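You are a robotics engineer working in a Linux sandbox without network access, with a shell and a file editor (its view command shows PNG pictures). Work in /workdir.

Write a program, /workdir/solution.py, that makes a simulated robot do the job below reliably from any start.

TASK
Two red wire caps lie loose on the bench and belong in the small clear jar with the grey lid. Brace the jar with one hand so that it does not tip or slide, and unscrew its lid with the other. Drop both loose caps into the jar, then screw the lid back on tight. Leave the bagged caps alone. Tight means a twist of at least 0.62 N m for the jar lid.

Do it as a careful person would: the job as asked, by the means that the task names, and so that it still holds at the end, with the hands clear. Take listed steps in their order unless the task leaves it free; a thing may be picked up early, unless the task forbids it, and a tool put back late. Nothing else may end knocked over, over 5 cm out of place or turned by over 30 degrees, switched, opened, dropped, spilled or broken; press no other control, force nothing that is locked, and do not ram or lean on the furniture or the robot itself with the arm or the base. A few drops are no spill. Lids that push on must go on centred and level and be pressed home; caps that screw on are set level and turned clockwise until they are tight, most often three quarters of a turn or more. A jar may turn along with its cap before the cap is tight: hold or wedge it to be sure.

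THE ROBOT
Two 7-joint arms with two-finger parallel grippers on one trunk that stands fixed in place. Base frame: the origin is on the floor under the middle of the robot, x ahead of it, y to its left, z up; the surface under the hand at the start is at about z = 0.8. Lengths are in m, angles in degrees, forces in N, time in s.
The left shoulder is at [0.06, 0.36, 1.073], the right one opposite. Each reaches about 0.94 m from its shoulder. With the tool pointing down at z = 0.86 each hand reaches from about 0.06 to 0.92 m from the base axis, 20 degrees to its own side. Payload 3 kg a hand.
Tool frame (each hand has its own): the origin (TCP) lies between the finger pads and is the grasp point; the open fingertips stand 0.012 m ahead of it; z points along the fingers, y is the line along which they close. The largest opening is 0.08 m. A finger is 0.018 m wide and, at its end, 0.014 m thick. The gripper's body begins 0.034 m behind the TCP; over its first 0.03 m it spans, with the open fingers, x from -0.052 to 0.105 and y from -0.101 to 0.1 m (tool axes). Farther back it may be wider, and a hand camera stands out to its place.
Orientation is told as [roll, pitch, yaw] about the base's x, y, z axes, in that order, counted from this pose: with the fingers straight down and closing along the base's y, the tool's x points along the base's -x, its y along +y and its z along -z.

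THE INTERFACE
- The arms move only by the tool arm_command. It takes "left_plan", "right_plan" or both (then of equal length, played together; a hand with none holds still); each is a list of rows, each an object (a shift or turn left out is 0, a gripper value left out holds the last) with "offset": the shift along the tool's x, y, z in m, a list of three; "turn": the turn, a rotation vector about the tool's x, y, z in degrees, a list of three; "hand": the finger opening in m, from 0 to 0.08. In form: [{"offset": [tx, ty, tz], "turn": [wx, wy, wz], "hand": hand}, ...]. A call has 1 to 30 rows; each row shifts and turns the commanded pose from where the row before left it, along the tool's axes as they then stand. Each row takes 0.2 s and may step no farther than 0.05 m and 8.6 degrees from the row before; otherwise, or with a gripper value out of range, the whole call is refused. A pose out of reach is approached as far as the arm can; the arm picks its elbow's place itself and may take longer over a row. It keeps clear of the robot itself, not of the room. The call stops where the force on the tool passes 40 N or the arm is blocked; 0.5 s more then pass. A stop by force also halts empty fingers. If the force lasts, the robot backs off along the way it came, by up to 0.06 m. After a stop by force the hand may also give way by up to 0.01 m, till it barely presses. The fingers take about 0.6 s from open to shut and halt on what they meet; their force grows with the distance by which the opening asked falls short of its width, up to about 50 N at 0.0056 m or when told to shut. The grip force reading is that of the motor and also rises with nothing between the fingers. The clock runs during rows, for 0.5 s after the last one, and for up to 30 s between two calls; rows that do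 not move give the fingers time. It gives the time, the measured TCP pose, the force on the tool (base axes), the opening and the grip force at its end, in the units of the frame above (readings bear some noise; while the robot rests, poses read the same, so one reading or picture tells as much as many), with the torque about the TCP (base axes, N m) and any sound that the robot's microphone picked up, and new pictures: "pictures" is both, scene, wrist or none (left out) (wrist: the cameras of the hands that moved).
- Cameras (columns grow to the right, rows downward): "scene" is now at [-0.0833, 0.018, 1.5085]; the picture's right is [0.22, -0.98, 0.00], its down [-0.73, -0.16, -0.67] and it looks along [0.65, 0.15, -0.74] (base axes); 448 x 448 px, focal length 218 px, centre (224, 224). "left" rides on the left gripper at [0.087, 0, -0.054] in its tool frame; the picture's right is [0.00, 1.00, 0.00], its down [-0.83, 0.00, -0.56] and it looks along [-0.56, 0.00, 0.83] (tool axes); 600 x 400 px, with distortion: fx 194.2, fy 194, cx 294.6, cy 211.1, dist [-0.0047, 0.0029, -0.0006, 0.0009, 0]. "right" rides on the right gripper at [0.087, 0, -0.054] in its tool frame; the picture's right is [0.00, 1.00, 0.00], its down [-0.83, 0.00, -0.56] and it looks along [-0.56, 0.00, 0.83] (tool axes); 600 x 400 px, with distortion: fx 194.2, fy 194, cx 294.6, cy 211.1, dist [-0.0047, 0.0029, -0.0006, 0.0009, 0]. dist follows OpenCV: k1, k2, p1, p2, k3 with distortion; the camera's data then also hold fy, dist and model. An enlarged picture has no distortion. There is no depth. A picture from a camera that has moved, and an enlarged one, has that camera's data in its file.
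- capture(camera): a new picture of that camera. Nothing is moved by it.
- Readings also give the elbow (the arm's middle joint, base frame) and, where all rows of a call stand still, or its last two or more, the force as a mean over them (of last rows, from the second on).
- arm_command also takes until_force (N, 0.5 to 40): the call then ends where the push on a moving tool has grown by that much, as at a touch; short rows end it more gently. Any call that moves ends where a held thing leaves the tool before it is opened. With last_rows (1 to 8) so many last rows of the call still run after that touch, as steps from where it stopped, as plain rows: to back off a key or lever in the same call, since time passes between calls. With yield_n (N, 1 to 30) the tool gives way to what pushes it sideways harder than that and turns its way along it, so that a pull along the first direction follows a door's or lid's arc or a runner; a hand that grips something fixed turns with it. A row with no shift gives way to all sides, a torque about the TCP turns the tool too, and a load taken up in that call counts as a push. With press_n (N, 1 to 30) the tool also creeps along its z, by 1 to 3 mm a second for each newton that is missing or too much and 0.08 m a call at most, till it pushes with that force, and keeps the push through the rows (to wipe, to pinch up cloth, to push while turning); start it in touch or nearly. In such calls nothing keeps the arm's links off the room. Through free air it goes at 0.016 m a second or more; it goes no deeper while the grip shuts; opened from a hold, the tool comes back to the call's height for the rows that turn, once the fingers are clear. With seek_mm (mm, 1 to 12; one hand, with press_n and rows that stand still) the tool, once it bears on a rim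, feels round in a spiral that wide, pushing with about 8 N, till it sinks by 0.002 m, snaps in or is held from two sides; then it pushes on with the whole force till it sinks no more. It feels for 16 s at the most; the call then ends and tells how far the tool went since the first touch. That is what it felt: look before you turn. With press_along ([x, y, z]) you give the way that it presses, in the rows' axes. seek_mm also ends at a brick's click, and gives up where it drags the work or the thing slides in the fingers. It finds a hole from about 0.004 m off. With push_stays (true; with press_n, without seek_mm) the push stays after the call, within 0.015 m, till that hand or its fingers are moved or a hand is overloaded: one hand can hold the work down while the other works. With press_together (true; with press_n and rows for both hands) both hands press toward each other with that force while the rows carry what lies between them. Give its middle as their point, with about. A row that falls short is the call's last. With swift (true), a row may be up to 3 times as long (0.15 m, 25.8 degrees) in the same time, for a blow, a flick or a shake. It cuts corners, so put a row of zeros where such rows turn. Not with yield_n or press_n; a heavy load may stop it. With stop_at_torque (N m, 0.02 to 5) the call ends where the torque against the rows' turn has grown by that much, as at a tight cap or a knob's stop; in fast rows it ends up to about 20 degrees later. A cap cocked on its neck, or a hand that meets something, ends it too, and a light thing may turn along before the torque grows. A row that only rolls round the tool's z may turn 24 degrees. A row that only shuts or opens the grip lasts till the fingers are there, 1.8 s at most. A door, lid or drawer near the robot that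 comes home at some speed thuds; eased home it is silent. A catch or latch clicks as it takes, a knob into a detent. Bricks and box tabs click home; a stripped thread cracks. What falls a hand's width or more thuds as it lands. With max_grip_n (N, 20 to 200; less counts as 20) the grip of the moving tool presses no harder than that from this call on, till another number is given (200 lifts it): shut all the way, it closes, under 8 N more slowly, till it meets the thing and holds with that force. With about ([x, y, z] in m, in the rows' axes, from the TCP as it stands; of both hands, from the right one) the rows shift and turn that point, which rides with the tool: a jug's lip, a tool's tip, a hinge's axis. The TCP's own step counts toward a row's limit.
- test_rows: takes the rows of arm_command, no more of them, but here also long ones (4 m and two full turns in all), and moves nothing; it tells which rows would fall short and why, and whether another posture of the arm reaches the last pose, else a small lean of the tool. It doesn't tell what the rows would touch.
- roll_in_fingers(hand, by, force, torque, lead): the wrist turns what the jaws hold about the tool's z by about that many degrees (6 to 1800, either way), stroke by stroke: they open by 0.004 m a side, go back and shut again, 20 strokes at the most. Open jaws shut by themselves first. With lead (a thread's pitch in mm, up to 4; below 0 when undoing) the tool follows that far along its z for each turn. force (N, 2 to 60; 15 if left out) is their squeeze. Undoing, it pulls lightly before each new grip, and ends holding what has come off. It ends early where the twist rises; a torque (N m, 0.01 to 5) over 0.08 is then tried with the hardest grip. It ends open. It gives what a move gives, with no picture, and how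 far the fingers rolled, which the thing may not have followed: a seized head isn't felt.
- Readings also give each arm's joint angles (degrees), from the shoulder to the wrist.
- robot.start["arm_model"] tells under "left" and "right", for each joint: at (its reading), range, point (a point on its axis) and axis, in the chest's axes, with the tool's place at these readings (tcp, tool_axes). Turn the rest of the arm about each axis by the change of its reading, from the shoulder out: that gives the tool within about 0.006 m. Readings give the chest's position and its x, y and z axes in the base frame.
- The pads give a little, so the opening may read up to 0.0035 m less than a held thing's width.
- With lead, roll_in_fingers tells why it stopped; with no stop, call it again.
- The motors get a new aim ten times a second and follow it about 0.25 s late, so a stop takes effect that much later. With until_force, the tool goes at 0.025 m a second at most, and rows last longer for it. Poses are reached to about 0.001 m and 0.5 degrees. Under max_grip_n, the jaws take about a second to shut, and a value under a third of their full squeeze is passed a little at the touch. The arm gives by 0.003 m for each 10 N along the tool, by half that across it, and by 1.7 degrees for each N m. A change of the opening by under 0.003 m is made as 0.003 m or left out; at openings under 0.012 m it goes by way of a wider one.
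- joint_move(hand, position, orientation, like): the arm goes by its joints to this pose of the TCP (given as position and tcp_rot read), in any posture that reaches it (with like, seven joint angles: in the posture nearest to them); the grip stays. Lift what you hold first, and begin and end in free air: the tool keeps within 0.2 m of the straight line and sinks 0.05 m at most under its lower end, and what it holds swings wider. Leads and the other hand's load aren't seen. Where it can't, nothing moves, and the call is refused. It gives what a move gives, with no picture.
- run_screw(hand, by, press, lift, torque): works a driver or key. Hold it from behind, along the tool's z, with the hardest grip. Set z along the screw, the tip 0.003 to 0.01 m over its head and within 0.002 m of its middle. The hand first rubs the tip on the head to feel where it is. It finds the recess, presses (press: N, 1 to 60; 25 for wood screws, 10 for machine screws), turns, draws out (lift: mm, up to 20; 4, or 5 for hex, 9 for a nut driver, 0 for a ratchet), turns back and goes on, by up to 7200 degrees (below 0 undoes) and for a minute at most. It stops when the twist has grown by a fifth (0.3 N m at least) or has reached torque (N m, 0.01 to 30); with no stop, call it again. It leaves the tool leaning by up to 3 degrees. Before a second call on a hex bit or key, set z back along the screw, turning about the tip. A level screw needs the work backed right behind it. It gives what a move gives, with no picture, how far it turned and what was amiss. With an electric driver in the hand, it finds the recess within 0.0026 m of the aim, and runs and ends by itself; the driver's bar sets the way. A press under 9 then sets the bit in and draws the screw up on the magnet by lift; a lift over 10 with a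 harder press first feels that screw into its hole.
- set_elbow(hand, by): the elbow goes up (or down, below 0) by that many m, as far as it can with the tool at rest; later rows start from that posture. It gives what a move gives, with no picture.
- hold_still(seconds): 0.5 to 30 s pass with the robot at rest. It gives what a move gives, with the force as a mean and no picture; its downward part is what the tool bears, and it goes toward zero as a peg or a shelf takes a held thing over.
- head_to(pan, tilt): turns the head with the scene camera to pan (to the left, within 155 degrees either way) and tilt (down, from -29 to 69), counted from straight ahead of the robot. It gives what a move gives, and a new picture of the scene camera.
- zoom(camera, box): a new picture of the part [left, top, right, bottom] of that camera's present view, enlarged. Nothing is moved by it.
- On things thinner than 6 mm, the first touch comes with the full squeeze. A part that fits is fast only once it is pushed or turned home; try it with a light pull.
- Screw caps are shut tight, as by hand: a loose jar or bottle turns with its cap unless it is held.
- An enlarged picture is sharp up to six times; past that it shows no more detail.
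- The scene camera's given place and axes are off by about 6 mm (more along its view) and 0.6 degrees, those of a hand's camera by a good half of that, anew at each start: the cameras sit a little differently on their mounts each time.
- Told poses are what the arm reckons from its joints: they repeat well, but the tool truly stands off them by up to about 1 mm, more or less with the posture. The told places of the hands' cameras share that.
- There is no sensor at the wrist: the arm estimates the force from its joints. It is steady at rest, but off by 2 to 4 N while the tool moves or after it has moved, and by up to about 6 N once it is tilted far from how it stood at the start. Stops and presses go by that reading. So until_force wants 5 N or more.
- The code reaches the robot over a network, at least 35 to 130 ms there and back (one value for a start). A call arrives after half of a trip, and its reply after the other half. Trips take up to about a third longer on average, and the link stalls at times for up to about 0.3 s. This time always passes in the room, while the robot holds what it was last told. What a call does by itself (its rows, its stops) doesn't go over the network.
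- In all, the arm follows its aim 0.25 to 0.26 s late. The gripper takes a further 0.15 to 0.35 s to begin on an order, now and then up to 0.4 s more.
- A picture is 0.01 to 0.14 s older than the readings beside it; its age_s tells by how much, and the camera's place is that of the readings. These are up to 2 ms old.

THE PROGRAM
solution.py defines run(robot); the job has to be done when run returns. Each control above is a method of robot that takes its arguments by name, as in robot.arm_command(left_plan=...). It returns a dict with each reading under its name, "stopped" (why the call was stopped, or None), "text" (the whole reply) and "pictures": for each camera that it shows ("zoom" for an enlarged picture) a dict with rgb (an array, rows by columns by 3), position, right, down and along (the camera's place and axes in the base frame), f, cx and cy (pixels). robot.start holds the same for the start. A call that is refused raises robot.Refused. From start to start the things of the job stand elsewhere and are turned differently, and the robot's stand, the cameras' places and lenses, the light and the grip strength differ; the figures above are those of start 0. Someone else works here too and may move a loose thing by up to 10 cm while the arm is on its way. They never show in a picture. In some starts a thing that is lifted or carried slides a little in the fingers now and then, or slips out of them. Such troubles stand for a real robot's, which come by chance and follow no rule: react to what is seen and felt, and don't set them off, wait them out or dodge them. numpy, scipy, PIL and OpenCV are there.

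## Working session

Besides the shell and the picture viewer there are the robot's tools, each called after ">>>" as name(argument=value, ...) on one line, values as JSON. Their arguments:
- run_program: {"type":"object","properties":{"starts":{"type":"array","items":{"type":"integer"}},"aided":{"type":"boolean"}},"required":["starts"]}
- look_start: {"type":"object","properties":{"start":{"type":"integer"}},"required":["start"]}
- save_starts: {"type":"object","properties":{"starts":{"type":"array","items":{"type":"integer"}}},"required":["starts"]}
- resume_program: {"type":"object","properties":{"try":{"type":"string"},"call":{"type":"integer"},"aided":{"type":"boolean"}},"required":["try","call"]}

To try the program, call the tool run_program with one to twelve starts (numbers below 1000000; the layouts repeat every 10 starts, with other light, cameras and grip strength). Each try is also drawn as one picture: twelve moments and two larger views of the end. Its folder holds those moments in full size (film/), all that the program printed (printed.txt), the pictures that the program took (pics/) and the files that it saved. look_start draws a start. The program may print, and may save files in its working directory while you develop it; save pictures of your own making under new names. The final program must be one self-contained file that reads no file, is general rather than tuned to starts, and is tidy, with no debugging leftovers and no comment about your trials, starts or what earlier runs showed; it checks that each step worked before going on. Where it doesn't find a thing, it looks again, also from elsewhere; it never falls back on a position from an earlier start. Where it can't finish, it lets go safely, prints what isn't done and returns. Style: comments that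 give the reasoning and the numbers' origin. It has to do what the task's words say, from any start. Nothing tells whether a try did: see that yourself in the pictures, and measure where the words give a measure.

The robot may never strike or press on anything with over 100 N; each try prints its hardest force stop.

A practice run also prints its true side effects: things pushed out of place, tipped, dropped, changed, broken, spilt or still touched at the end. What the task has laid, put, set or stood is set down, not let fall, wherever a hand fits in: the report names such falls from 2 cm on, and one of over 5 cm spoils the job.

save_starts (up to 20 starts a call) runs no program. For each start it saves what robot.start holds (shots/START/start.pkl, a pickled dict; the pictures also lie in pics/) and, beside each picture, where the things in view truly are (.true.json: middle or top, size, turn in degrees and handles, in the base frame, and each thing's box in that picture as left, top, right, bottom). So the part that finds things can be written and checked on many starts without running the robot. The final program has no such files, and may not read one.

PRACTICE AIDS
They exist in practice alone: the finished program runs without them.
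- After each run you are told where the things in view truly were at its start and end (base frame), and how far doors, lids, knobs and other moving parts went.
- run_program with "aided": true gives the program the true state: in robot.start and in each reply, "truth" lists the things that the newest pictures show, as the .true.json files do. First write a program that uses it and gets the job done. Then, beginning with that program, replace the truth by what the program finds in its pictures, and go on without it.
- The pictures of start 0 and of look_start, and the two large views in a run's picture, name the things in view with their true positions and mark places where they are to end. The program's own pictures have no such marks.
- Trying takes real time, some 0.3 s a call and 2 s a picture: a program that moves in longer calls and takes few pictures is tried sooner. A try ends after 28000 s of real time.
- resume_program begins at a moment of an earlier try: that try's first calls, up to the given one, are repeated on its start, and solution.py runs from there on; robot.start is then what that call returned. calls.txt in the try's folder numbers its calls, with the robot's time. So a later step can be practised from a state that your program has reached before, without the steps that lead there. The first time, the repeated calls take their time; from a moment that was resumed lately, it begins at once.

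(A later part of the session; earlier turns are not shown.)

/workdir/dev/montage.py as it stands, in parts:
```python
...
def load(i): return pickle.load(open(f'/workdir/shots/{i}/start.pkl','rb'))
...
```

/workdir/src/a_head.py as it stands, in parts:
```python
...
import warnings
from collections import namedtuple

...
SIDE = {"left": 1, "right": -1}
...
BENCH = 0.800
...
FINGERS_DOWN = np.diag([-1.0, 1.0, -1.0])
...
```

```bash
cd /workdir && cat src/c_plan.py src/d_job.py
```

```text
# ---------------------------------------------------------------- planning

class Hold(namedtuple("Hold", "brace yaw near far")):
    """A way for both hands to work at the jar.

    The hand `brace` points along the heading yaw. The other one swings from
    `near` degrees towards its own shoulder to `far` degrees the other way.
    """

    @property
    def turner(self):
        return OTHER[self.brace]

    @property
    def swing(self):
        """The lid hand's yaw at the clockwise and at the anticlockwise end of a stroke."""
        side = SIDE[self.turner]
        return sorted(self.yaw + 180 + side * angle for angle in (self.near, -self.far))

    def brace_pose(self, jar, back=BRACE_SHORT, z=BRACE_Z):
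        return at_height(jar, z) - back * heading(self.yaw), from_side(self.yaw)

    def lid_pose(self, jar, z, yaw=None):
        """The lid hand on the jar's axis; without a yaw, in the middle of its swing."""
        return at_height(jar, z), from_above(np.mean(self.swing) if yaw is None else yaw, LID_LEAN)

    def aside(self, jar, z):
        """The lid hand clear of the jar, on the side away from the bracing hand."""
        position, rotation = self.lid_pose(jar, z)
        return position - 0.085 * heading(np.mean(self.swing)), rotation


def plan_hold(arms, jar, posts):
    """The best Hold for a jar at this place among these obstacles, or None."""
    for far in (30.0, 15.0, 0.0):       # long strokes first, short ones at the edge of reach
        found = []
        for brace in HANDS:
            # Pointing straight away from its shoulder, a level hand would need
            # half a turn of the forearm; 25 to 65 degrees inwards it needs less.
            for inwards in (25, 35, 45, 55, 65):
                hold = Hold(brace, bearing(arms[brace].shoulder, jar) - SIDE[brace] * inwards, SWING, far)
                ease = rate_hold(arms, hold, jar, posts)
                if ease is not None:
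                    found.append((ease, hold))
        if found:
            return max(found)[1]
    return None


def rate_hold(arms, hold, jar, posts):
    """How far the joints stay from their limits in a Hold; None if it cannot be done."""
    holder, turner = arms[hold.brace], arms[hold.turner]
    way_in = [hold.brace_pose(jar, back) for back in (0.09, 0.06, 0.03, BRACE_SHORT)]
    if room(np.vstack([hand_points(pose, OPEN) for pose in way_in]), posts) < 0.006:
        return None
    bracing = holder.follow(holder.posture(hold.brace_pose(jar, 0.13, TRAVEL_Z)), way_in[::3])
    if bracing is None:
        return None
    z = LID_TOP + LID_GRIP
    strokes = [hold.lid_pose(jar, z, yaw) for yaw in hold.swing]
    turning = turner.follow(turner.posture(hold.aside(jar, TRAVEL_Z)), [hold.lid_pose(jar, z + 0.02), *strokes * 2])
    if turning is None:
        return None
    # The links are about 0.06 thick in radius: they must clear the bench, the cords and each other.
    spine = holder.spine(bracing[-1])
    others = np.vstack([turner.spine(joints) for joints in turning])
    if (holder.forward(bracing[-1])[1][4, 2] < BRACE_Z + 0.03 or others[:, 0].max() > CORDS_X - 0.04
            or np.linalg.norm(spine[:, None] - others[None], axis=2).min() < 0.16):
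        return None
    return min(np.minimum(joints - arm.low, arm.high - joints).min()
               for arm, postures in ((holder, bracing), (turner, turning)) for joints in postures)


def plan_reach(arm, position, rotations, opening, posts, onward=lambda pose: []):
    """The first of the rotations in which a hand can come straight down on a position.

    It must clear the bench and the obstacles, and be able to go on through the
    poses onward(pose). Returns the rotation and the posture to start from,
    at travelling height, or None.
    """
    for rotation in rotations:
        pose = position, rotation
        points = hand_points(pose, opening)
        high = points[points[:, 2] > BENCH + 0.08]
        if (room(points, posts) < 0.006 or points[:len(HAND_SHELL), 2].min() < BENCH + 0.008
                or high[:, 0].max() > max(CORDS_X + 0.02, position[0] + 0.04)):
            continue
        joints = arm.posture((at_height(position, TRAVEL_Z), rotation))
        if arm.follow(joints, [pose, *onward(pose)]) is not None:
            return rotation, joints
    return None


def leaning(outward, leans, across=None):
    """Rotations from above, the upright ones that face outward from the shoulder first.

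    With `across`, only those that close within 20 degrees of square to that heading.
    """
    yaws = outward + np.arange(-180, 180, 20) if across is None else \
        across + np.array([0, 180, -20, 20, 160, 200])
    options = [(abs(lean) * 5 + abs((yaw - outward + 180) % 360 - 180), yaw, lean) for lean in leans for yaw in yaws]
    return [from_above(yaw, lean) for _, yaw, lean in sorted(options)]


# ------------------------------------------------------------------ moving

Cap = namedtuple("Cap", "place axis")    # axis: a lying cap's heading; None if it stands


class Body:
    """The robot's controls, in terms of poses."""

    def __init__(self, robot):
        self.robot = robot
        self.now = robot.start
        self.arms = {hand: Arm(robot.start, hand) for hand in HANDS}
        self.mounts = {hand: np.zeros(6) for hand in HANDS}

    def pose(self, hand):
        turn = Rotation.from_euler("xyz", self.now[hand + "_tcp_rot"], degrees=True)
        return np.array(self.now[hand + "_position"]), turn.as_matrix() @ FINGERS_DOWN

    def joints(self, hand):
        return np.array(self.now[hand + "_joint angles"])

    def opening(self, hand):
        return self.now[hand + "_opening"]

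    def play(self, hand, rows, **options):
        """Run rows, 30 to a call; returns why they were stopped, if they were."""
        for first in range(0, len(rows), 30):
            self.now = self.robot.arm_command(**{hand + "_plan": rows[first:first + 30]}, **options)
            if self.now["stopped"]:
                return self.now["stopped"]
        return None

    def glide(self, hand, *poses, pace=0.04, turn=8.0, opening=None, **options):
        """Go through poses along straight lines, by `pace` and `turn` a row at most."""
        rows, last = [], self.pose(hand)
        for pose in poses:
            start, count = last, steps_between(last, pose, pace, turn)
            for index in range(count):
                ahead = between(start, pose, (index + 1) / count)
                rows.append({"offset": (last[1].T @ (ahead[0] - last[0])).tolist(),
                             "turn": np.degrees(turn_vector(last[1].T @ ahead[1])).tolist()})
                last = ahead
        if opening is not None:
            rows[0]["hand"] = opening
        return self.play(hand, rows, **options)

    def miss(self, hand, pose):
        """How far a hand is off a pose; a degree counts as 1.7 mm, as at the body's ends."""
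        position, rotation = self.pose(hand)
        return max(np.linalg.norm(position - pose[0]), 0.1 * np.linalg.norm(turn_vector(rotation.T @ pose[1])))

    def move(self, hand, *poses, within=0.004, **options):
        """Glide through free air, and make sure of getting there."""
        stopped = self.glide(hand, *poses, **options)
        for _ in range(2):
            if not stopped and within < self.miss(hand, poses[-1]) < 0.02:
                stopped = self.glide(hand, poses[-1])
        if stopped or self.miss(hand, poses[-1]) > max(within, 0.004):
            raise Again(f"the {hand} hand did not get where it should: {stopped or 'out of reach'}")

    def shifted(self, hand, shift):
        position, rotation = self.pose(hand)
        return position + shift, rotation

    def travel(self, hand, pose, joints=None):
        """Go by the joints from one pose at travelling height to another."""
        joints = self.arms[hand].posture(pose) if joints is None else joints
        if joints is None:
            raise Again(f"the {hand} arm has no posture for {pose[0].round(2)}")
        if self.miss(hand, pose) < 0.004:
            return
        with warnings.catch_warnings():
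            warnings.simplefilter("ignore")     # any split of roll and yaw will do at gimbal lock
            angles = Rotation.from_matrix(pose[1] @ FINGERS_DOWN).as_euler("xyz", degrees=True)
        self.now = self.robot.joint_move(hand=hand, position=pose[0].tolist(), orientation=angles.tolist(),
                                         like=joints.tolist())
        if self.now["stopped"] or self.miss(hand, pose) > 0.01:
            raise Again(f"the {hand} arm did not get where it should: {self.now['stopped']}")

    def grip(self, hand, force=200):
        """Shut the fingers; returns the width of what they hold."""
        self.play(hand, [{"hand": 0.0}], max_grip_n=force)
        return self.opening(hand)

    def release(self, hand, opening=OPEN):
        self.play(hand, [{"hand": opening}])

    def rise(self, hand):
        position, rotation = self.pose(hand)
        if position[2] < TRAVEL_Z - 0.01:
            self.glide(hand, (at_height(position, TRAVEL_Z), rotation))

    def rest(self, hand):
        """Up and to its own side, from where its camera overlooks the bench."""
        self.rise(hand)
        self.travel(hand, (np.array([0.48, SIDE[hand] * 0.33, BENCH + 0.30]), from_above(-SIDE[hand] * 15)))

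    def look(self, hand):
        return View(self.robot.capture(camera=hand)["pictures"][hand], self.mounts[hand])


# ----------------------------------------------------------------- the job

PITCH = 0.0033 / 360        # the lid's rise for each degree
THREAD = 270                # degrees from tight to free


class Job(Body):
    def __init__(self, robot):
        super().__init__(robot)
        self.jar = None             # where the jar stands
        self.jar_open = False
        self.home = None            # where it stood, if it had to be fetched
        self.lid = None             # where the lid lies while it is off
        self.caps = []              # the loose caps
        self.dropped = 0            # caps put into the jar

    def posts(self, but=None):
        """What stands on the bench, but for the thing at the given place."""
        posts = [Post(cap.place, CAP_H / 2, BENCH + CAP_H) for cap in self.caps]
        posts.append(Post(self.jar, JAR_R, LID_TOP + 0.003))
        if self.lid is not None:
            posts.append(Post(self.lid, JAR_R, BENCH + LID_H))
        return [post for post in posts if but is None or apart(post.place, but) > 1e-6]

    def calibrate(self, hand):
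        centre = np.array([0.58, SIDE[hand] * 0.25, TRAVEL_Z])
        self.travel(hand, (centre, from_above(0)))
        views = [self.look(hand)]
        for shift, yaw, lean in (((0, 0, 0), -80, 0), ((0, 0, 0), 80, 0), ((0.08, 0, -0.04), 0, -25)):
            self.move(hand, (centre + shift, from_above(yaw, lean)), turn=8.5)
            views.append(self.look(hand))
        self.rest(hand)

    def brace(self):
        """Grip the jar from the side; returns the Hold."""
        hold = plan_hold(self.arms, self.jar, self.posts(but=self.jar))
        print(hold)
        if hold is None:
            raise Trouble("the jar is out of reach")
        hand, planned = hold.brace, self.jar
        self.travel(hand, hold.brace_pose(self.jar, 0.13, TRAVEL_Z))
        for back, z in ((0.13, TRAVEL_Z), (0.09, BRACE_Z + 0.05), (0.065, BRACE_Z)):
            self.move(hand, hold.brace_pose(self.jar, back, z), opening=OPEN, pace=0.025)
            self.jar = self.see_jar(hand, "brace")
            if apart(self.jar, planned) > 0.015:
                raise Again("the jar is not where it was")
        self.move(hand, hold.brace_pose(self.jar, 0.055), within=0.001)
        self.move(hand, hold.brace_pose(self.jar), pace=0.008, within=0.0015)
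        if abs(self.grip(hand) - 2 * JAR_R) > 0.005:
            raise Again("the jar is not in the grip")
        self.jar = self.see_jar(hand, "braced")
        return hold

    def unbrace(self, hand):
        self.release(hand)
        self.glide(hand, self.shifted(hand, -0.075 * at_height(self.pose(hand)[1][:, 2], 0)), pace=0.015)
        self.rest(hand)

    def unscrew(self, hold):
        hand, (first, last) = hold.turner, hold.swing
        z = LID_TOP + LID_GRIP
        self.travel(hand, hold.aside(self.jar, TRAVEL_Z))
        self.move(hand, hold.aside(self.jar, z + 0.04))
        self.move(hand, hold.lid_pose(self.jar, z + 0.025), pace=0.02, within=0.001)
        self.move(hand, hold.lid_pose(self.jar, z), pace=0.006)
        turned = 0
        while turned < 3 * THREAD:
            self.move(hand, hold.lid_pose(self.jar, z + PITCH * min(turned, THREAD), first), within=0.0012)
            if abs(self.grip(hand) - 2 * JAR_R) > 0.005:
                raise Again("the lid is not in the grip")
            turned += last - first
            stopped = self.glide(hand, hold.lid_pose(self.jar, z + PITCH * min(turned, THREAD), last), turn=7)
            if stopped:
                raise Again(f"the lid hand was stopped: {stopped}")
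            if turned > THREAD + 35:
                seat = self.pose(hand)
                if not self.glide(hand, self.shifted(hand, 0.018 * UP), pace=0.003, until_force=7):
                    return
                self.glide(hand, seat, pace=0.003)
            self.release(hand)
        raise Trouble("the lid does not come off")

    def lid_spot(self, hold):
        arm = self.arms[hold.turner]
        posts = self.posts() + [Post(self.jar, 0.075, BENCH + 0.16)]
        leave = hold.aside(self.jar, LID_TOP + LID_GRIP + 0.02)
        joints = arm.posture(hold.aside(self.jar, TRAVEL_Z))
        for off in (0, 25, -25, 50, -50, 75, -75, 100, -100):
            for distance in (0.16, 0.20):
                spot = at_height(self.jar + distance * heading(hold.yaw + off), BENCH + LID_H + LID_GRIP)
                if not 0.50 < spot[0] < 0.80 or room(spot[None], self.posts()) < 0.11 or not self.bare(spot):
                    continue
                for swing in (0, 30, 60):
                    pose = spot, from_above(np.mean(hold.swing) + SIDE[hold.turner] * swing, LID_LEAN)
                    if room(hand_points(pose, OPEN), posts) > 0.01 and arm.follow(joints, [leave, pose]):
                        return pose
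        raise Trouble("there is no room for the lid")

    def lay_lid(self, hold, pose):
        hand = hold.turner
        z = self.pose(hand)[0][2]
        self.move(hand, hold.aside(self.jar, z), (at_height(pose[0], z - 0.03), pose[1]),
                  (pose[0] + 0.012 * UP, pose[1]), pace=0.02)
        self.look(hand)
        self.glide(hand, (pose[0] - 0.003 * UP, pose[1]), pace=0.002, until_force=6)
        print("laid", self.now["stopped"], self.pose(hand)[0], self.opening(hand))
        self.release(hand)
        self.lid = at_height(pose[0], 0)

    def open_jar(self):
        hold = self.brace()
        pose = self.lid_spot(hold)
        self.unscrew(hold)
        self.jar_open = True
        self.lay_lid(hold, pose)
        self.rest(hold.turner)
        self.see_jar(hold.brace, "braced")
        self.unbrace(hold.brace)

    def over_mouth(self, hand, rotation):
        return at_height(self.jar, RIM + 0.07), rotation

    def plan_cap(self, cap):
        """Which hand takes a cap, in which rotation, and in which it lets go over the jar."""
        position = at_height(cap.place, BENCH + (0.0155 if cap.axis is None else 0.0135))
        for hand in sorted(HANDS, key=lambda hand: apart(self.arms[hand].shoulder, position)):
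            arm = self.arms[hand]
            for drop in leaning(bearing(arm.shoulder, self.jar), (0, 15, 30))[:30]:
                mouth = [(at_height(self.jar, z), drop) for z in (RIM + 0.07, RIM)]
                if arm.follow(arm.posture(mouth[0]), mouth) is not None:
                    break
            else:
                continue
            plan = plan_reach(arm, position, leaning(bearing(arm.shoulder, position), (0, 15, -30, -45), cap.axis),
                              0.04, self.posts(but=cap.place),
                              lambda pose: [(at_height(position, RIM + 0.04), pose[1]), *mouth])
            if plan is not None:
                return hand, position[2], *plan, drop
        raise Trouble("a cap is out of reach")

    def fetch_cap(self, cap):
        hand, z, rotation, joints, drop = self.plan_cap(cap)
        self.travel(hand, (at_height(cap.place, TRAVEL_Z), rotation), joints)
        for height in (0.11, 0.05):
            self.move(hand, (at_height(cap.place, z + height), rotation), opening=0.04)
            seen = self.see_cap(hand, cap)
            if apart(seen.place, cap.place) > 0.02:
                raise Again("the cap is not where it was")
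            cap = seen
        self.move(hand, (at_height(cap.place, z), rotation), pace=0.008)
        width = self.grip(hand, 20)
        print("cap", width, self.now[hand + "_grasp_force"])
        start = at_height(cap.place, z + 0.035), rotation
        end = at_height(self.jar, z + 0.035), drop
        position, rotation = between(start, end, max(0.0, 1 - 0.25 / apart(cap.place, self.jar)))
        self.move(hand, start, (position, rotation), (at_height(position, RIM + 0.04), rotation),
                  (at_height(self.jar, RIM + 0.07), drop), pace=0.025)
        self.jar = self.see_jar(hand, "mouth")
        self.move(hand, (at_height(self.jar, RIM + 0.02), drop), within=0.0015, pace=0.02)
        self.glide(hand, (at_height(self.jar, RIM - 0.002), drop), pace=0.004, until_force=6)
        self.look(hand)
        self.release(hand, 0.018)
        print("released", self.opening(hand))
        self.dropped += 1
        self.move(hand, (at_height(self.jar, RIM + 0.07), drop), pace=0.02)
        self.see_jar(hand, "filled")
        self.release(hand)
        self.rest(hand)

    def fill_jar(self):
        for count in range(6):
            if count:
                self.survey()
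            if not self.caps:
                return
            try:
                self.fetch_cap(min(self.caps, key=lambda cap: apart(cap.place, self.jar)))
            except Again as why:
                print("again:", why, self.now["time_s"], {h: (self.pose(h)[0], self.opening(h)) for h in HANDS})
                for hand in HANDS:
                    self.rise(hand)
                    self.release(hand)
                    self.rest(hand)

    def close_jar(self):
        hold = self.brace()
        hand, (first, last) = hold.turner, hold.swing
        position = at_height(self.lid, BENCH + LID_H + LID_GRIP)
        z = LID_TOP + LID_GRIP + PITCH * THREAD
        posts = self.posts(but=self.lid) + [Post(self.jar, 0.075, BENCH + 0.16)]
        rotation, joints = plan_reach(self.arms[hand], position, leaning(np.mean(hold.swing), (LID_LEAN,)), OPEN, posts,
                                      lambda pose: [hold.aside(self.jar, z + 0.02), hold.lid_pose(self.jar, z)])
        self.travel(hand, (at_height(position, TRAVEL_Z), rotation), joints)
        for height in (0.12, 0.06):
            self.move(hand, (position + height * UP, rotation))
            position = at_height(self.see_lid(hand), position[2])
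        self.move(hand, (position + 0.025 * UP, rotation), within=0.001)
        self.move(hand, (position, rotation), pace=0.006)
        print("lid", self.grip(hand))
        self.look(hand)
        self.move(hand, (at_height(position, z + 0.02), rotation), hold.aside(self.jar, z + 0.02),
                  hold.lid_pose(self.jar, z + 0.016), hold.lid_pose(self.jar, z + 0.014, last), pace=0.02, within=0.001)
        self.lid = None
        self.look(hand)
        self.see_held_lid(hold.brace, "hover")
        base = self.twist(hold)
        self.glide(hand, hold.lid_pose(self.jar, z - 0.004, last), pace=0.002, until_force=6)
        print("seated", self.now["stopped"], self.pose(hand)[0] - at_height(self.jar, z))
        self.see_held_lid(hold.brace, "seated")
        turned, tight = 0, False
        while turned < 1.6 * THREAD:
            yaw = last
            position, rotation = self.pose(hand)
            quick = min(last - first, THREAD - 50 - turned)
            if quick > 5:
                stopped = self.glide(hand, (position - (0.001 + PITCH * quick) * UP, spin(UP, -quick) @ rotation), turn=7,
                           stop_at_torque=0.8)
                yaw, turned = yaw - quick, turned + quick
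                print("stroke", round(turned), self.twist(hold) - base, stopped, self.pose(hand)[0] - at_height(self.jar, z))
            while yaw > first + 2 and not tight:
                step = min(yaw - first, 3 if np.mean(self.twist(hold) - base) > 0.4 else 6)
                axis = self.pose(hand)[1].T @ UP
                self.play(hand, [{"turn": (-step * axis).tolist(), "offset": (-PITCH * step * axis).tolist()}])
                yaw, turned = yaw - step, turned + step
                print("  ", round(turned), self.twist(hold) - base, self.opening(hold.brace))
                tight = np.mean(self.twist(hold) - base) >= 1.0
            self.release(hand)
            if tight:
                break
            self.move(hand, hold.lid_pose(self.jar, z - PITCH * min(turned, THREAD), last), within=0.0012)
            base = self.twist(hold)
            self.grip(hand)
        self.jar_open = False
        z = self.pose(hand)[0][2]
        self.move(hand, self.shifted(hand, 0.025 * UP), hold.lid_pose(self.jar, z + 0.03), hold.aside(self.jar, z + 0.04),
                  pace=0.015)
        self.rest(hand)
        self.see_jar(hold.brace, "closed")
        self.unbrace(hold.brace)

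    def twist(self, hold):
        """The clockwise twist on the lid as each of the two arms feels it."""
        return np.array([self.now[hold.turner + "_wrist_torque"][2], -self.now[hold.brace + "_wrist_torque"][2]])


def run(robot):
    job = Job(robot)
    for hand in HANDS:
        job.rest(hand)
    for hand in HANDS:
        job.calibrate(hand)
    for step in (job.open_jar, job.fill_jar, job.close_jar):
        for _ in range(2):
            try:
                job.survey()
                step()
                break
            except Again as why:
                print("again:", step.__name__, job.now["time_s"], why, {h: (job.pose(h)[0], job.opening(h)) for h in HANDS})
                for hand in HANDS:
                    job.look(hand)
                if step == job.open_jar and job.jar_open or "is not where" not in str(why):
                    job.robot.hold_still(seconds=2)
                    job.survey()
                    return
                for hand in HANDS:
                    job.rest(hand)
    job.survey()
```

```bash
cd /workdir && cat dev/truth_hooks.py dev/showrec.py dev/mont.py && python dev/showrec.py 009_start20 4 1
```

```text
import pickle
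np.set_printoptions(precision=4,suppress=True,linewidth=200)
REC=[]; LAST={}
def _look(self,hand,tag=''):
    r=self.robot.capture(camera=hand)
    T=[t for t in r['truth'] if t['name'] in('plastic jar','jar lid','wire cap')]
    REC.append(dict(tag=tag,hand=hand,pic=r['pictures'][hand],truth=T,time=self.now['time_s'],open=self.jar_open,read={k:v for k,v in self.now.items() if k.startswith(('left_','right_'))}))
    self.T=T
    for t in T:
        if t['name']!='wire cap': LAST[t['name']]=t
    return None
Job.look=_look
def _see_jar(self,hand,tag):
    self.look(hand,tag); return at_height(LAST['plastic jar']['centre'],0)
def _see_lid(self,hand):
    self.look(hand,'lid'); return at_height(LAST['jar lid']['centre'],0)
def _caps(self):
    j=LAST['plastic jar']['centre']
    return [Cap(at_height(t['centre'],0),None if t['tilt']<45 else t['yaw']) for t in self.T if t['name']=='wire cap' and apart(t['centre'],j)>0.035]
def _see_cap(self,hand,cap):
    self.look(hand,'cap'); return min(_caps(self),key=lambda c:apart(c.place,cap.place))
def _survey(self):
    caps=[]
    for h in HANDS:
        self.look(h,'survey'); caps+=[c for c in _caps(self) if all(apart(c.place,o.place)>0.003 for o in caps)]
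    self.caps=caps; self.jar=at_height(LAST['plastic jar']['centre'],0)
    if self.jar_open: self.lid=at_height(LAST['jar lid']['centre'],0)
    print('survey',self.now['time_s'],[(t['name'][-3:],t['centre'],t['yaw'],t['tilt']) for t in self.T])
def _held(self,hand,tag):
    self.look(hand,tag); print(tag,LAST['jar lid']['centre'],LAST['jar lid']['tilt'],LAST['plastic jar']['centre'])
Job.see_jar=_see_jar; Job.see_lid=_see_lid; Job.see_cap=_see_cap; Job.survey=_survey; Job.see_held_lid=_held; Job.bare=lambda s,p:True
_run=run
def run(robot):
    import io,contextlib,traceback
    buf=io.StringIO()
    with contextlib.redirect_stdout(buf):
        try: _run(robot); end='END OK'
        except Exception as e: traceback.print_exc(file=buf); end='EXC '+repr(e)[:300]
    open('log.txt','w').write(buf.getvalue()); print(end)
    pickle.dump(REC,open('rec.pkl','wb'))
import sys,pickle,numpy as np,cv2
R=pickle.load(open(sys.argv[1]+'/rec.pkl','rb')); nc=int(sys.argv[2]); sc=float(sys.argv[3])
if len(sys.argv)==4: print([(i,r['tag'],r['hand'][0]) for i,r in enumerate(R)]); sys.exit()
ims=[]
for i in map(int,sys.argv[4:]):
    im=cv2.resize(R[i]['pic']['rgb'][...,::-1],None,fx=sc,fy=sc,interpolation=cv2.INTER_AREA if sc<1 else cv2.INTER_CUBIC); cv2.putText(im,f"{i} {R[i]['tag']} {R[i]['hand']}",(4,16),0,0.5,(0,255,255),1); ims.append(im)
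while len(ims)%nc: ims.append(ims[0]*0)
cv2.imwrite('/workdir/dev/o.png',np.vstack([np.hstack(ims[k:k+nc]) for k in range(0,len(ims),nc)]))
import sys,numpy as np,cv2,os
out=sys.argv[1]; nc=int(sys.argv[2]); H=int(sys.argv[3]); ims=[]
for f in sys.argv[4:]:
    im=cv2.imread(f); s=H/im.shape[0]; im=cv2.resize(im,None,fx=s,fy=s,interpolation=cv2.INTER_AREA if s<1 else cv2.INTER_CUBIC)[:H]
    cv2.putText(im,'/'.join(f.split('/')[-3::2])[:-4],(4,14),0,0.45,(0,255,255),1); ims.append(im)
rows=[np.hstack(ims[k:k+nc]) for k in range(0,len(ims),nc)]; W=max(r.shape[1] for r in rows)
cv2.imwrite(out,np.vstack([np.pad(r,((0,0),(0,W-r.shape[1]),(0,0))) for r in rows]))Traceback (most recent call last):
  File "/workdir/dev/showrec.py", line 2, in <module>
    R=pickle.load(open(sys.argv[1]+'/rec.pkl','rb')); nc=int(sys.argv[2]); sc=float(sys.argv[3])
                  ~~~~^^^^^^^^^^^^^^^^^^^^^^^^^^^^^
FileNotFoundError: [Errno 2] No such file or directory: '009_start20/rec.pkl'
```

```bash
cd /workdir && python dev/showrec.py runs/009_start20 4 1 && python - <<'E'
import pickle,numpy as np
for s in (8,20,24):
    R=pickle.load(open(f'runs/009_start{s}/rec.pkl','rb'))
    print(s)
    last=None
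    for i,r in enumerate(R):
        for t in r['truth']:
            if t['name']=='plastic jar':
                c=np.array(t['centre'])
                if last is None or np.linalg.norm(c-last)>0.0006: print('  ',i,r['tag'],r['hand'],r['time'],c,t['yaw'])
                last=c
print(R[9]['truth'])
print({k:(v if k!='rgb' else v.shape) for k,v in R[9]['pic'].items()})
E
python dev/showrec.py runs/009_start20 3 1 0 1 2 3 8 9 10 11 12
```

```text
[(0, '', 'l'), (1, '', 'l'), (2, '', 'l'), (3, '', 'l'), (4, '', 'r'), (5, '', 'r'), (6, '', 'r'), (7, '', 'r'), (8, 'survey', 'l'), (9, 'survey', 'r'), (10, 'brace', 'l'), (11, 'brace', 'l'), (12, 'brace', 'l'), (13, 'braced', 'l'), (14, '', 'r'), (15, 'braced', 'l'), (16, 'survey', 'l'), (17, 'survey', 'r'), (18, 'cap', 'l'), (19, 'cap', 'l'), (20, 'mouth', 'l'), (21, '', 'l'), (22, 'filled', 'l'), (23, 'survey', 'l'), (24, 'survey', 'r'), (25, 'cap', 'l'), (26, 'cap', 'l'), (27, 'survey', 'l'), (28, 'survey', 'r'), (29, 'cap', 'l'), (30, 'cap', 'l'), (31, 'mouth', 'l'), (32, '', 'l'), (33, 'filled', 'l'), (34, 'survey', 'l'), (35, 'survey', 'r'), (36, 'survey', 'l'), (37, 'survey', 'r'), (38, 'brace', 'l'), (39, 'brace', 'l'), (40, 'brace', 'l'), (41, 'braced', 'l'), (42, 'lid', 'r'), (43, 'lid', 'r'), (44, '', 'r'), (45, '', 'r'), (46, 'hover', 'l'), (47, 'seated', 'l'), (48, 'closed', 'l'), (49, 'survey', 'l'), (50, 'survey', 'r')]
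8
   0  left 4.3 [0.698 0.015 0.849] -95.0
   14  left 98.4 [0.698 0.016 0.849] -95.0
   15 braced right 106.8 [0.697 0.016 0.849] -95.0
   16 survey left 114.3 [0.694 0.013 0.849] -96.0
20
   0  left 5.7 [ 0.663 -0.162  0.849] 78.0
   14  right 105.5 [ 0.663 -0.165  0.849] 87.0
   16 survey left 122.6 [ 0.663 -0.166  0.849] 87.0
   41 braced left 211.6 [ 0.662 -0.165  0.849] 87.0
   47 seated left 229.8 [ 0.663 -0.165  0.849] 88.0
   49 survey left 281.5 [ 0.662 -0.165  0.849] 87.0
24
   0  left 4.6 [0.465 0.017 0.849] 93.0
   14  right 92.2 [0.464 0.015 0.849] 98.0
   16 survey left 107.0 [0.468 0.017 0.849] 95.0
   47 seated left 191.4 [0.468 0.016 0.849] 96.0
   49 survey left 238.6 [0.471 0.019 0.849] 92.0
[{'name': 'plastic jar', 'centre': [0.465, 0.017, 0.849], 'size': [0.072, 0.072, 0.098], 'yaw': 93.0, 'tilt': 0, 'foot_top_z': [0.8, 0.898]}, {'name': 'wire cap', 'centre': [0.627, 0.116, 0.811], 'size': [0.011, 0.011, 0.022], 'yaw': 7.0, 'tilt': 0, 'foot_top_z': [0.8, 0.822]}, {'name': 'wire cap', 'centre': [0.719, 0.089, 0.811], 'size': [0.011, 0.011, 0.022], 'yaw': 100.0, 'tilt': 0, 'foot_top_z': [0.8, 0.822]}, {'name': 'jar lid', 'centre': [0.465, 0.017, 0.894], 'size': [0.072, 0.072, 0.014], 'yaw': 93.0, 'tilt': 0, 'foot_top_z': [0.887, 0.901]}]
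{'position': array([ 0.3959, -0.354 ,  1.1531]), 'right': array([-0.2554,  0.9669,  0.0016]), 'down': array([0.7973, 0.2096, 0.5661]), 'along': array([ 0.547 ,  0.1458, -0.8244]), 'f': 194.2, 'cx': 294.6, 'cy': 211.1, 'fy': 194.0, 'dist': array([-0.0047,  0.0029, -0.0006,  0.0009,  0.    ]), 'model': 'radial', 'age_s': 0.016, 'rgb': (400, 600, 3)}
```

View /workdir/dev/o.png

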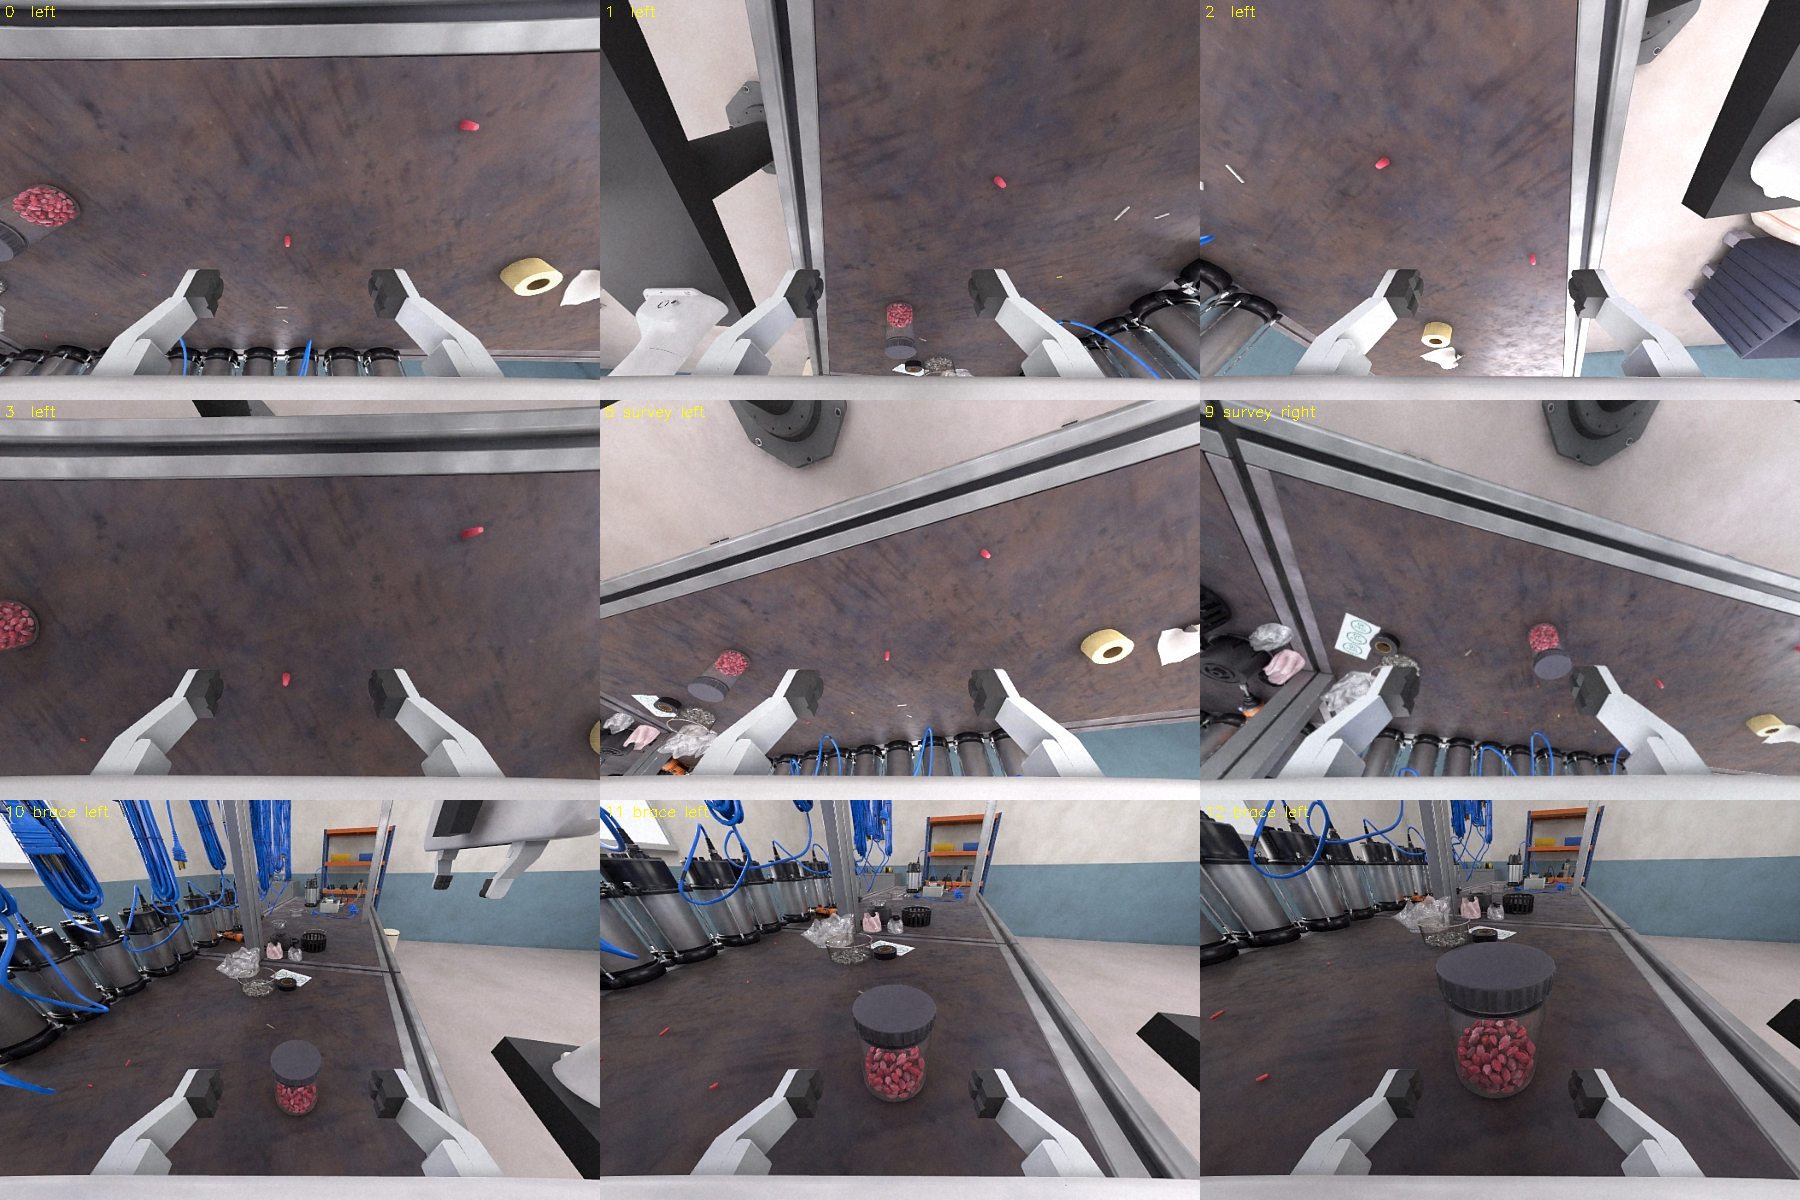

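```bash
cd /workdir && cat > src/b_view.py <<'E'


# ------------------------------------------------------------------ seeing

class View:
    """A picture with its camera's place, corrected by the error of its mount.

    That error is a shift and a rotation vector, both in the camera's axes.
    """

    def __init__(self, picture, mount=np.zeros(6)):
        self.rgb = np.asarray(picture["rgb"], np.float32)
        self.told = (np.array(picture["position"], float), Rotation.from_matrix(
            np.column_stack([picture["right"], picture["down"], picture["along"]])).as_matrix())
        self.lens = np.array([[picture["f"], 0, picture["cx"]],
                              [0, picture.get("fy", picture["f"]), picture["cy"]], [0, 0, 1]], float)
        self.dist = np.array(picture.get("dist", np.zeros(5)), float)
        self.mount(mount)

    def mount(self, error):
        self.position = self.told[0] + self.told[1] @ error[:3]
        self.axes = self.told[1] @ Rotation.from_rotvec(error[3:]).as_matrix()

    def pixels(self, points):
        """Where points appear; those behind the camera fall far outside."""
        local = (np.asarray(points) - self.position) @ self.axes
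        x, y = (np.clip(local[..., k] / np.maximum(local[..., 2], 1e-6), -2.5, 2.5) for k in (0, 1))
        k1, k2, p1, p2, k3 = self.dist
        rr = x * x + y * y
        scale = 1 + rr * (k1 + rr * (k2 + rr * k3))
        u = x * scale + 2 * p1 * x * y + p2 * (rr + 2 * x * x)
        v = y * scale + 2 * p2 * x * y + p1 * (rr + 2 * y * y)
        return np.stack([u * self.lens[0, 0] + self.lens[0, 2], v * self.lens[1, 1] + self.lens[1, 2]], -1)

    def points(self, pixels, z):
        """The points at height z that appear at these pixels."""
        flat = cv2.undistortPoints(np.array(pixels, float).reshape(-1, 1, 2), self.lens, self.dist)[:, 0]
        rays = np.column_stack([flat, np.ones(len(flat))]) @ self.axes.T
        return self.position + rays * ((z - self.position[2]) / np.minimum(rays[:, 2], -1e-3))[:, None]

    def sample(self, image, points):
        """An image of this view, read at a two-dimensional array of points."""
        return cv2.remap(image, self.pixels(points).astype(np.float32), None, cv2.INTER_LINEAR,
                         borderMode=cv2.BORDER_CONSTANT)


def grid(centre, z, reach, cell):
    """Level points round a centre; rows run along x and columns along y."""
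    span = np.arange(-round(reach / cell), round(reach / cell) + 1) * cell
    x, y = np.meshgrid(centre[0] + span, centre[1] + span, indexing="ij")
    return np.stack([x, y, np.full_like(x, z)], -1)


def peak(scores):
    """The highest score and its (row, column), refined by parabolas; None at the border."""
    row, column = np.unravel_index(scores.argmax(), scores.shape)
    if not (0 < row < scores.shape[0] - 1 and 0 < column < scores.shape[1] - 1):
        return None
    sides = scores[row - 1:row + 2, column], scores[row, column - 1:column + 2]
    return scores[row, column], np.array([row, column]) + [(a - c) / (2 * (a - 2 * b + c) - 1e-12) for a, b, c in sides]


def grain_matches(views, centre):
    """Spots of the bench's grain seen twice: (view, view, pixels in one, pixels in the other)."""
    cell, half, search = 0.001, 20, 14       # the told places differ by up to about 12 mm
    points = grid(centre, BENCH, 0.22, cell)
    grains, clear = [], []
    for view in views:
        flat = np.log(view.sample(view.rgb.mean(axis=2), points) + 10)
        grains.append(cv2.GaussianBlur(flat, (0, 0), 1.0) - cv2.GaussianBlur(flat, (0, 0), 6.0))
        usable = np.zeros(view.rgb.shape[:2], np.uint8)
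        usable[3:int(view.lens[1, 2] + 0.2 * view.lens[1, 1]), 3:-3] = 1     # above the fingers
        clear.append(cv2.erode(view.sample(usable, points), np.ones((2 * half + search,) * 2, np.uint8)))
    matches, span = [], range(half + search, len(points) - half - search, half)
    for one, other in combinations(range(len(views)), 2):
        spots = []
        for row, column in product(span, span):
            if clear[one][row, column] and clear[other][row, column]:
                patch, around = (grains[index][row - size:row + size + 1, column - size:column + size + 1]
                                 for index, size in ((one, half), (other, half + search)))
                best = peak(cv2.matchTemplate(around, patch, cv2.TM_CCOEFF_NORMED))
                if best is not None and best[0] > 0.6:
                    spots.append([points[row, column], points[row, column] + np.r_[best[1] - search, 0] * cell])
        if spots:
            spots = np.array(spots)
            matches.append((views[one], views[other], views[one].pixels(spots[:, 0]), views[other].pixels(spots[:, 1])))
    return matches


def fit_mount(views, centre):
    """The mount's error with which views from several sides agree on the bench, or None."""
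    spread = np.r_[[0.0035] * 3, [np.radians(0.35)] * 3]     # what is told of the hands' cameras
    error = np.zeros(6)

    def misfit(error):
        for view in views:
            view.mount(error)
        gaps = [(one.points(here, BENCH) - other.points(there, BENCH))[:, :2] for one, other, here, there in matches]
        return np.r_[np.vstack(gaps).ravel() / 0.0005, error / spread]

    for _ in range(2):      # the second round matches pictures that already nearly agree
        matches = grain_matches(views, centre)
        if not matches:
            return None
        for loss in ("soft_l1", "cauchy"):
            error = least_squares(misfit, error, x_scale=spread, loss=loss).x
        agreeing = np.sum(np.hypot(*misfit(error)[:-6].reshape(-1, 2).T) < 2.5)
    return error if agreeing > 60 else None
E
sed -i 's/^from collections import namedtuple/from collections import namedtuple\nfrom itertools import combinations, product/' src/a_head.py
cat > dev/vis.py <<'E'
import sys,pickle,time,os,glob
exec(open('/workdir/src/a_head.py').read()+open('/workdir/src/b_view.py').read())
np.set_printoptions(precision=2,suppress=True,linewidth=200)
RUNS=['008_start0']+[f'009_start{s}' for s in (1,3,7,8,9,20,24,26)]
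def load(run): return pickle.load(open(f'/workdir/runs/{run}/rec.pkl','rb'))
def mounts(run,R=None,fresh=False):
    f=f'/workdir/runs/{run}/mounts.pkl'
    if os.path.exists(f) and not fresh: return pickle.load(open(f,'rb'))
    R=R or load(run); M={}
    for h,k in (('left',0),('right',4)):
        M[h]=fit_mount([View(r['pic']) for r in R[k:k+4]],(0.58,SIDE[h]*0.25))
    pickle.dump(M,open(f,'wb')); return M
def tr(r,name): return [t for t in r['truth'] if t['name']==name]
E
cat > dev/v1.py <<'E'
exec(open('/workdir/dev/vis.py').read())
for run in RUNS:
    R=load(run); t=time.process_time(); M=mounts(run,R,True); t=time.process_time()-t
    for h,k in (('left',0),('right',4)):
        V=[View(r['pic'],M[h]) for r in R[k:k+4]]
        ms=grain_matches(V,(0.58,SIDE[h]*0.25))
        g=[(a.points(p,BENCH)-b.points(q,BENCH))[:,:2]*1000 for a,b,p,q in ms]
        print(run,h,M[h][:3]*1000,np.degrees(M[h][3:]),[len(x) for x in g],np.array([np.median(np.hypot(*x.T)) for x in g]),round(t,1))
E
python dev/v1.py
```

```text
008_start0 left [-1.42 -0.04 -1.58] [-0.07  0.11  0.18] [211, 190, 199, 188, 177, 170] [0.43 0.39 0.31 0.35 0.38 0.4 ] 2.4
008_start0 right [ -0.01   1.06 -13.37] [ 0.11  0.2  -0.16] [93, 124, 109, 106, 84, 97] [0.79 0.68 0.71 0.72 0.97 0.73] 2.4
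009_start1 left [-3.31  0.83  6.69] [-0.16  0.23  0.01] [199, 199, 208, 186, 169, 164] [0.36 0.28 0.33 0.35 0.25 0.26] 2.4
009_start1 right [-0.41  1.05  2.58] [ 0.2   0.79 -0.86] [147, 132, 131, 150, 130, 124] [0.51 0.44 0.69 0.55 0.8  0.72] 2.4
009_start3 left [-2.8   2.51 -1.46] [-0.13  0.28 -0.55] [110, 102, 125, 102, 130, 121] [0.54 0.52 0.58 0.68 0.68 0.69] 2.2
009_start3 right [-0.77  3.39 -1.67] [-0.    0.37 -0.45] [207, 201, 192, 198, 168, 161] [0.4  0.47 0.36 0.45 0.4  0.4 ] 2.2
009_start7 left [ 0.85  0.8  10.48] [ 0.14 -0.26 -0.33] [100, 88, 109, 84, 99, 97] [0.97 0.83 0.84 0.71 1.11 1.23] 2.4
009_start7 right [ 2.72  0.3  -1.33] [ 0.17  0.43 -0.11] [192, 179, 185, 180, 155, 139] [0.6  0.61 0.53 0.47 0.42 0.43] 2.4
009_start8 left [ 1.48  0.52 -3.48] [-0.06  0.03 -0.43] [164, 169, 179, 147, 156, 158] [0.67 0.59 0.62 0.49 0.63 0.56] 2.5
009_start8 right [ 0.71  0.07 -7.77] [0.41 0.45 0.06] [207, 204, 202, 212, 176, 173] [0.34 0.34 0.33 0.34 0.3  0.42] 2.5
009_start9 left [ 3.51 -0.92 -2.23] [ 0.23 -0.1   0.61] [207, 202, 202, 199, 174, 163] [0.55 0.48 0.33 0.57 0.49 0.4 ] 2.6
009_start9 right [0.13 1.28 0.41] [ 0.03  0.3  -0.37] [170, 155, 174, 166, 150, 143] [0.57 0.65 0.42 0.76 0.64 0.54] 2.6
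009_start20 left [-0.93 -0.11  0.28] [ 0.27  0.23 -0.81] [159, 161, 154, 169, 148, 139] [0.44 0.51 0.64 0.39 0.66 0.61] 2.4
009_start20 right [-2.33  3.24 -0.57] [ 0.06  1.27 -1.23] [115, 123, 114, 111, 107, 113] [0.74 0.85 0.89 0.67 1.09 1.07] 2.4
009_start24 left [-4.    2.58 -1.4 ] [0.14 0.18 0.22] [217, 213, 208, 219, 193, 187] [0.26 0.23 0.22 0.25 0.31 0.22] 2.5
009_start24 right [-0.51 -1.11 -5.58] [-0.34 -0.22  0.61] [234, 229, 216, 226, 198, 195] [0.29 0.25 0.28 0.27 0.27 0.26] 2.5
009_start26 left [ 2.02 -3.26 -1.75] [ 0.03 -0.24  0.43] [212, 204, 214, 194, 176, 170] [0.31 0.4  0.31 0.41 0.2  0.35] 2.4
009_start26 right [-1.01 -3.64 -1.94] [-0.03  0.22 -0.49] [138, 144, 144, 144, 118, 119] [0.48 0.42 0.46 0.55 0.54 0.56] 2.4
```

```bash
cd /workdir && cat > dev/v2.py <<'E'
exec(open('/workdir/dev/vis.py').read())
# fingertip check: rectify to the plane of the fingers' camera-side face (tool x=+0.009)
rows=[]
for run in RUNS:
    R=load(run); M=mounts(run,R); row=[]
    for h,k in (('left',0),('right',4)):
        r=R[k]; rd=r['read']
        P=np.array(rd[h+'_position']); Q=Rotation.from_euler('xyz',rd[h+'_tcp_rot'],degrees=True).as_matrix()@FINGERS_DOWN
        for m in (np.zeros(6),M[h]):
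            v=View(r['pic'],m)
            z,y=np.meshgrid(np.arange(0.022,-0.014,-0.0003),np.arange(-0.062,0.062,0.0003),indexing='ij')
            pts=np.stack([np.full_like(y,0.009),y,z],-1)@Q.T+P
            im=v.sample(v.rgb,pts)[...,::-1].copy()
            im[int(0.010/0.0003),::3]=(0,255,0)
            for yy in (-0.04,0.04): im[::3,int((0.062+yy)/0.0003)]=(0,255,0)
            row.append(im)
    rows.append(np.hstack(row))
cv2.imwrite('/workdir/dev/o.png',np.vstack(rows))
E
python dev/v2.py
```

```text
[ WARN:0@0.462] global loadsave.cpp:1063 imwrite_ Unsupported depth image for selected encoder is fallbacked to CV_8U.
```

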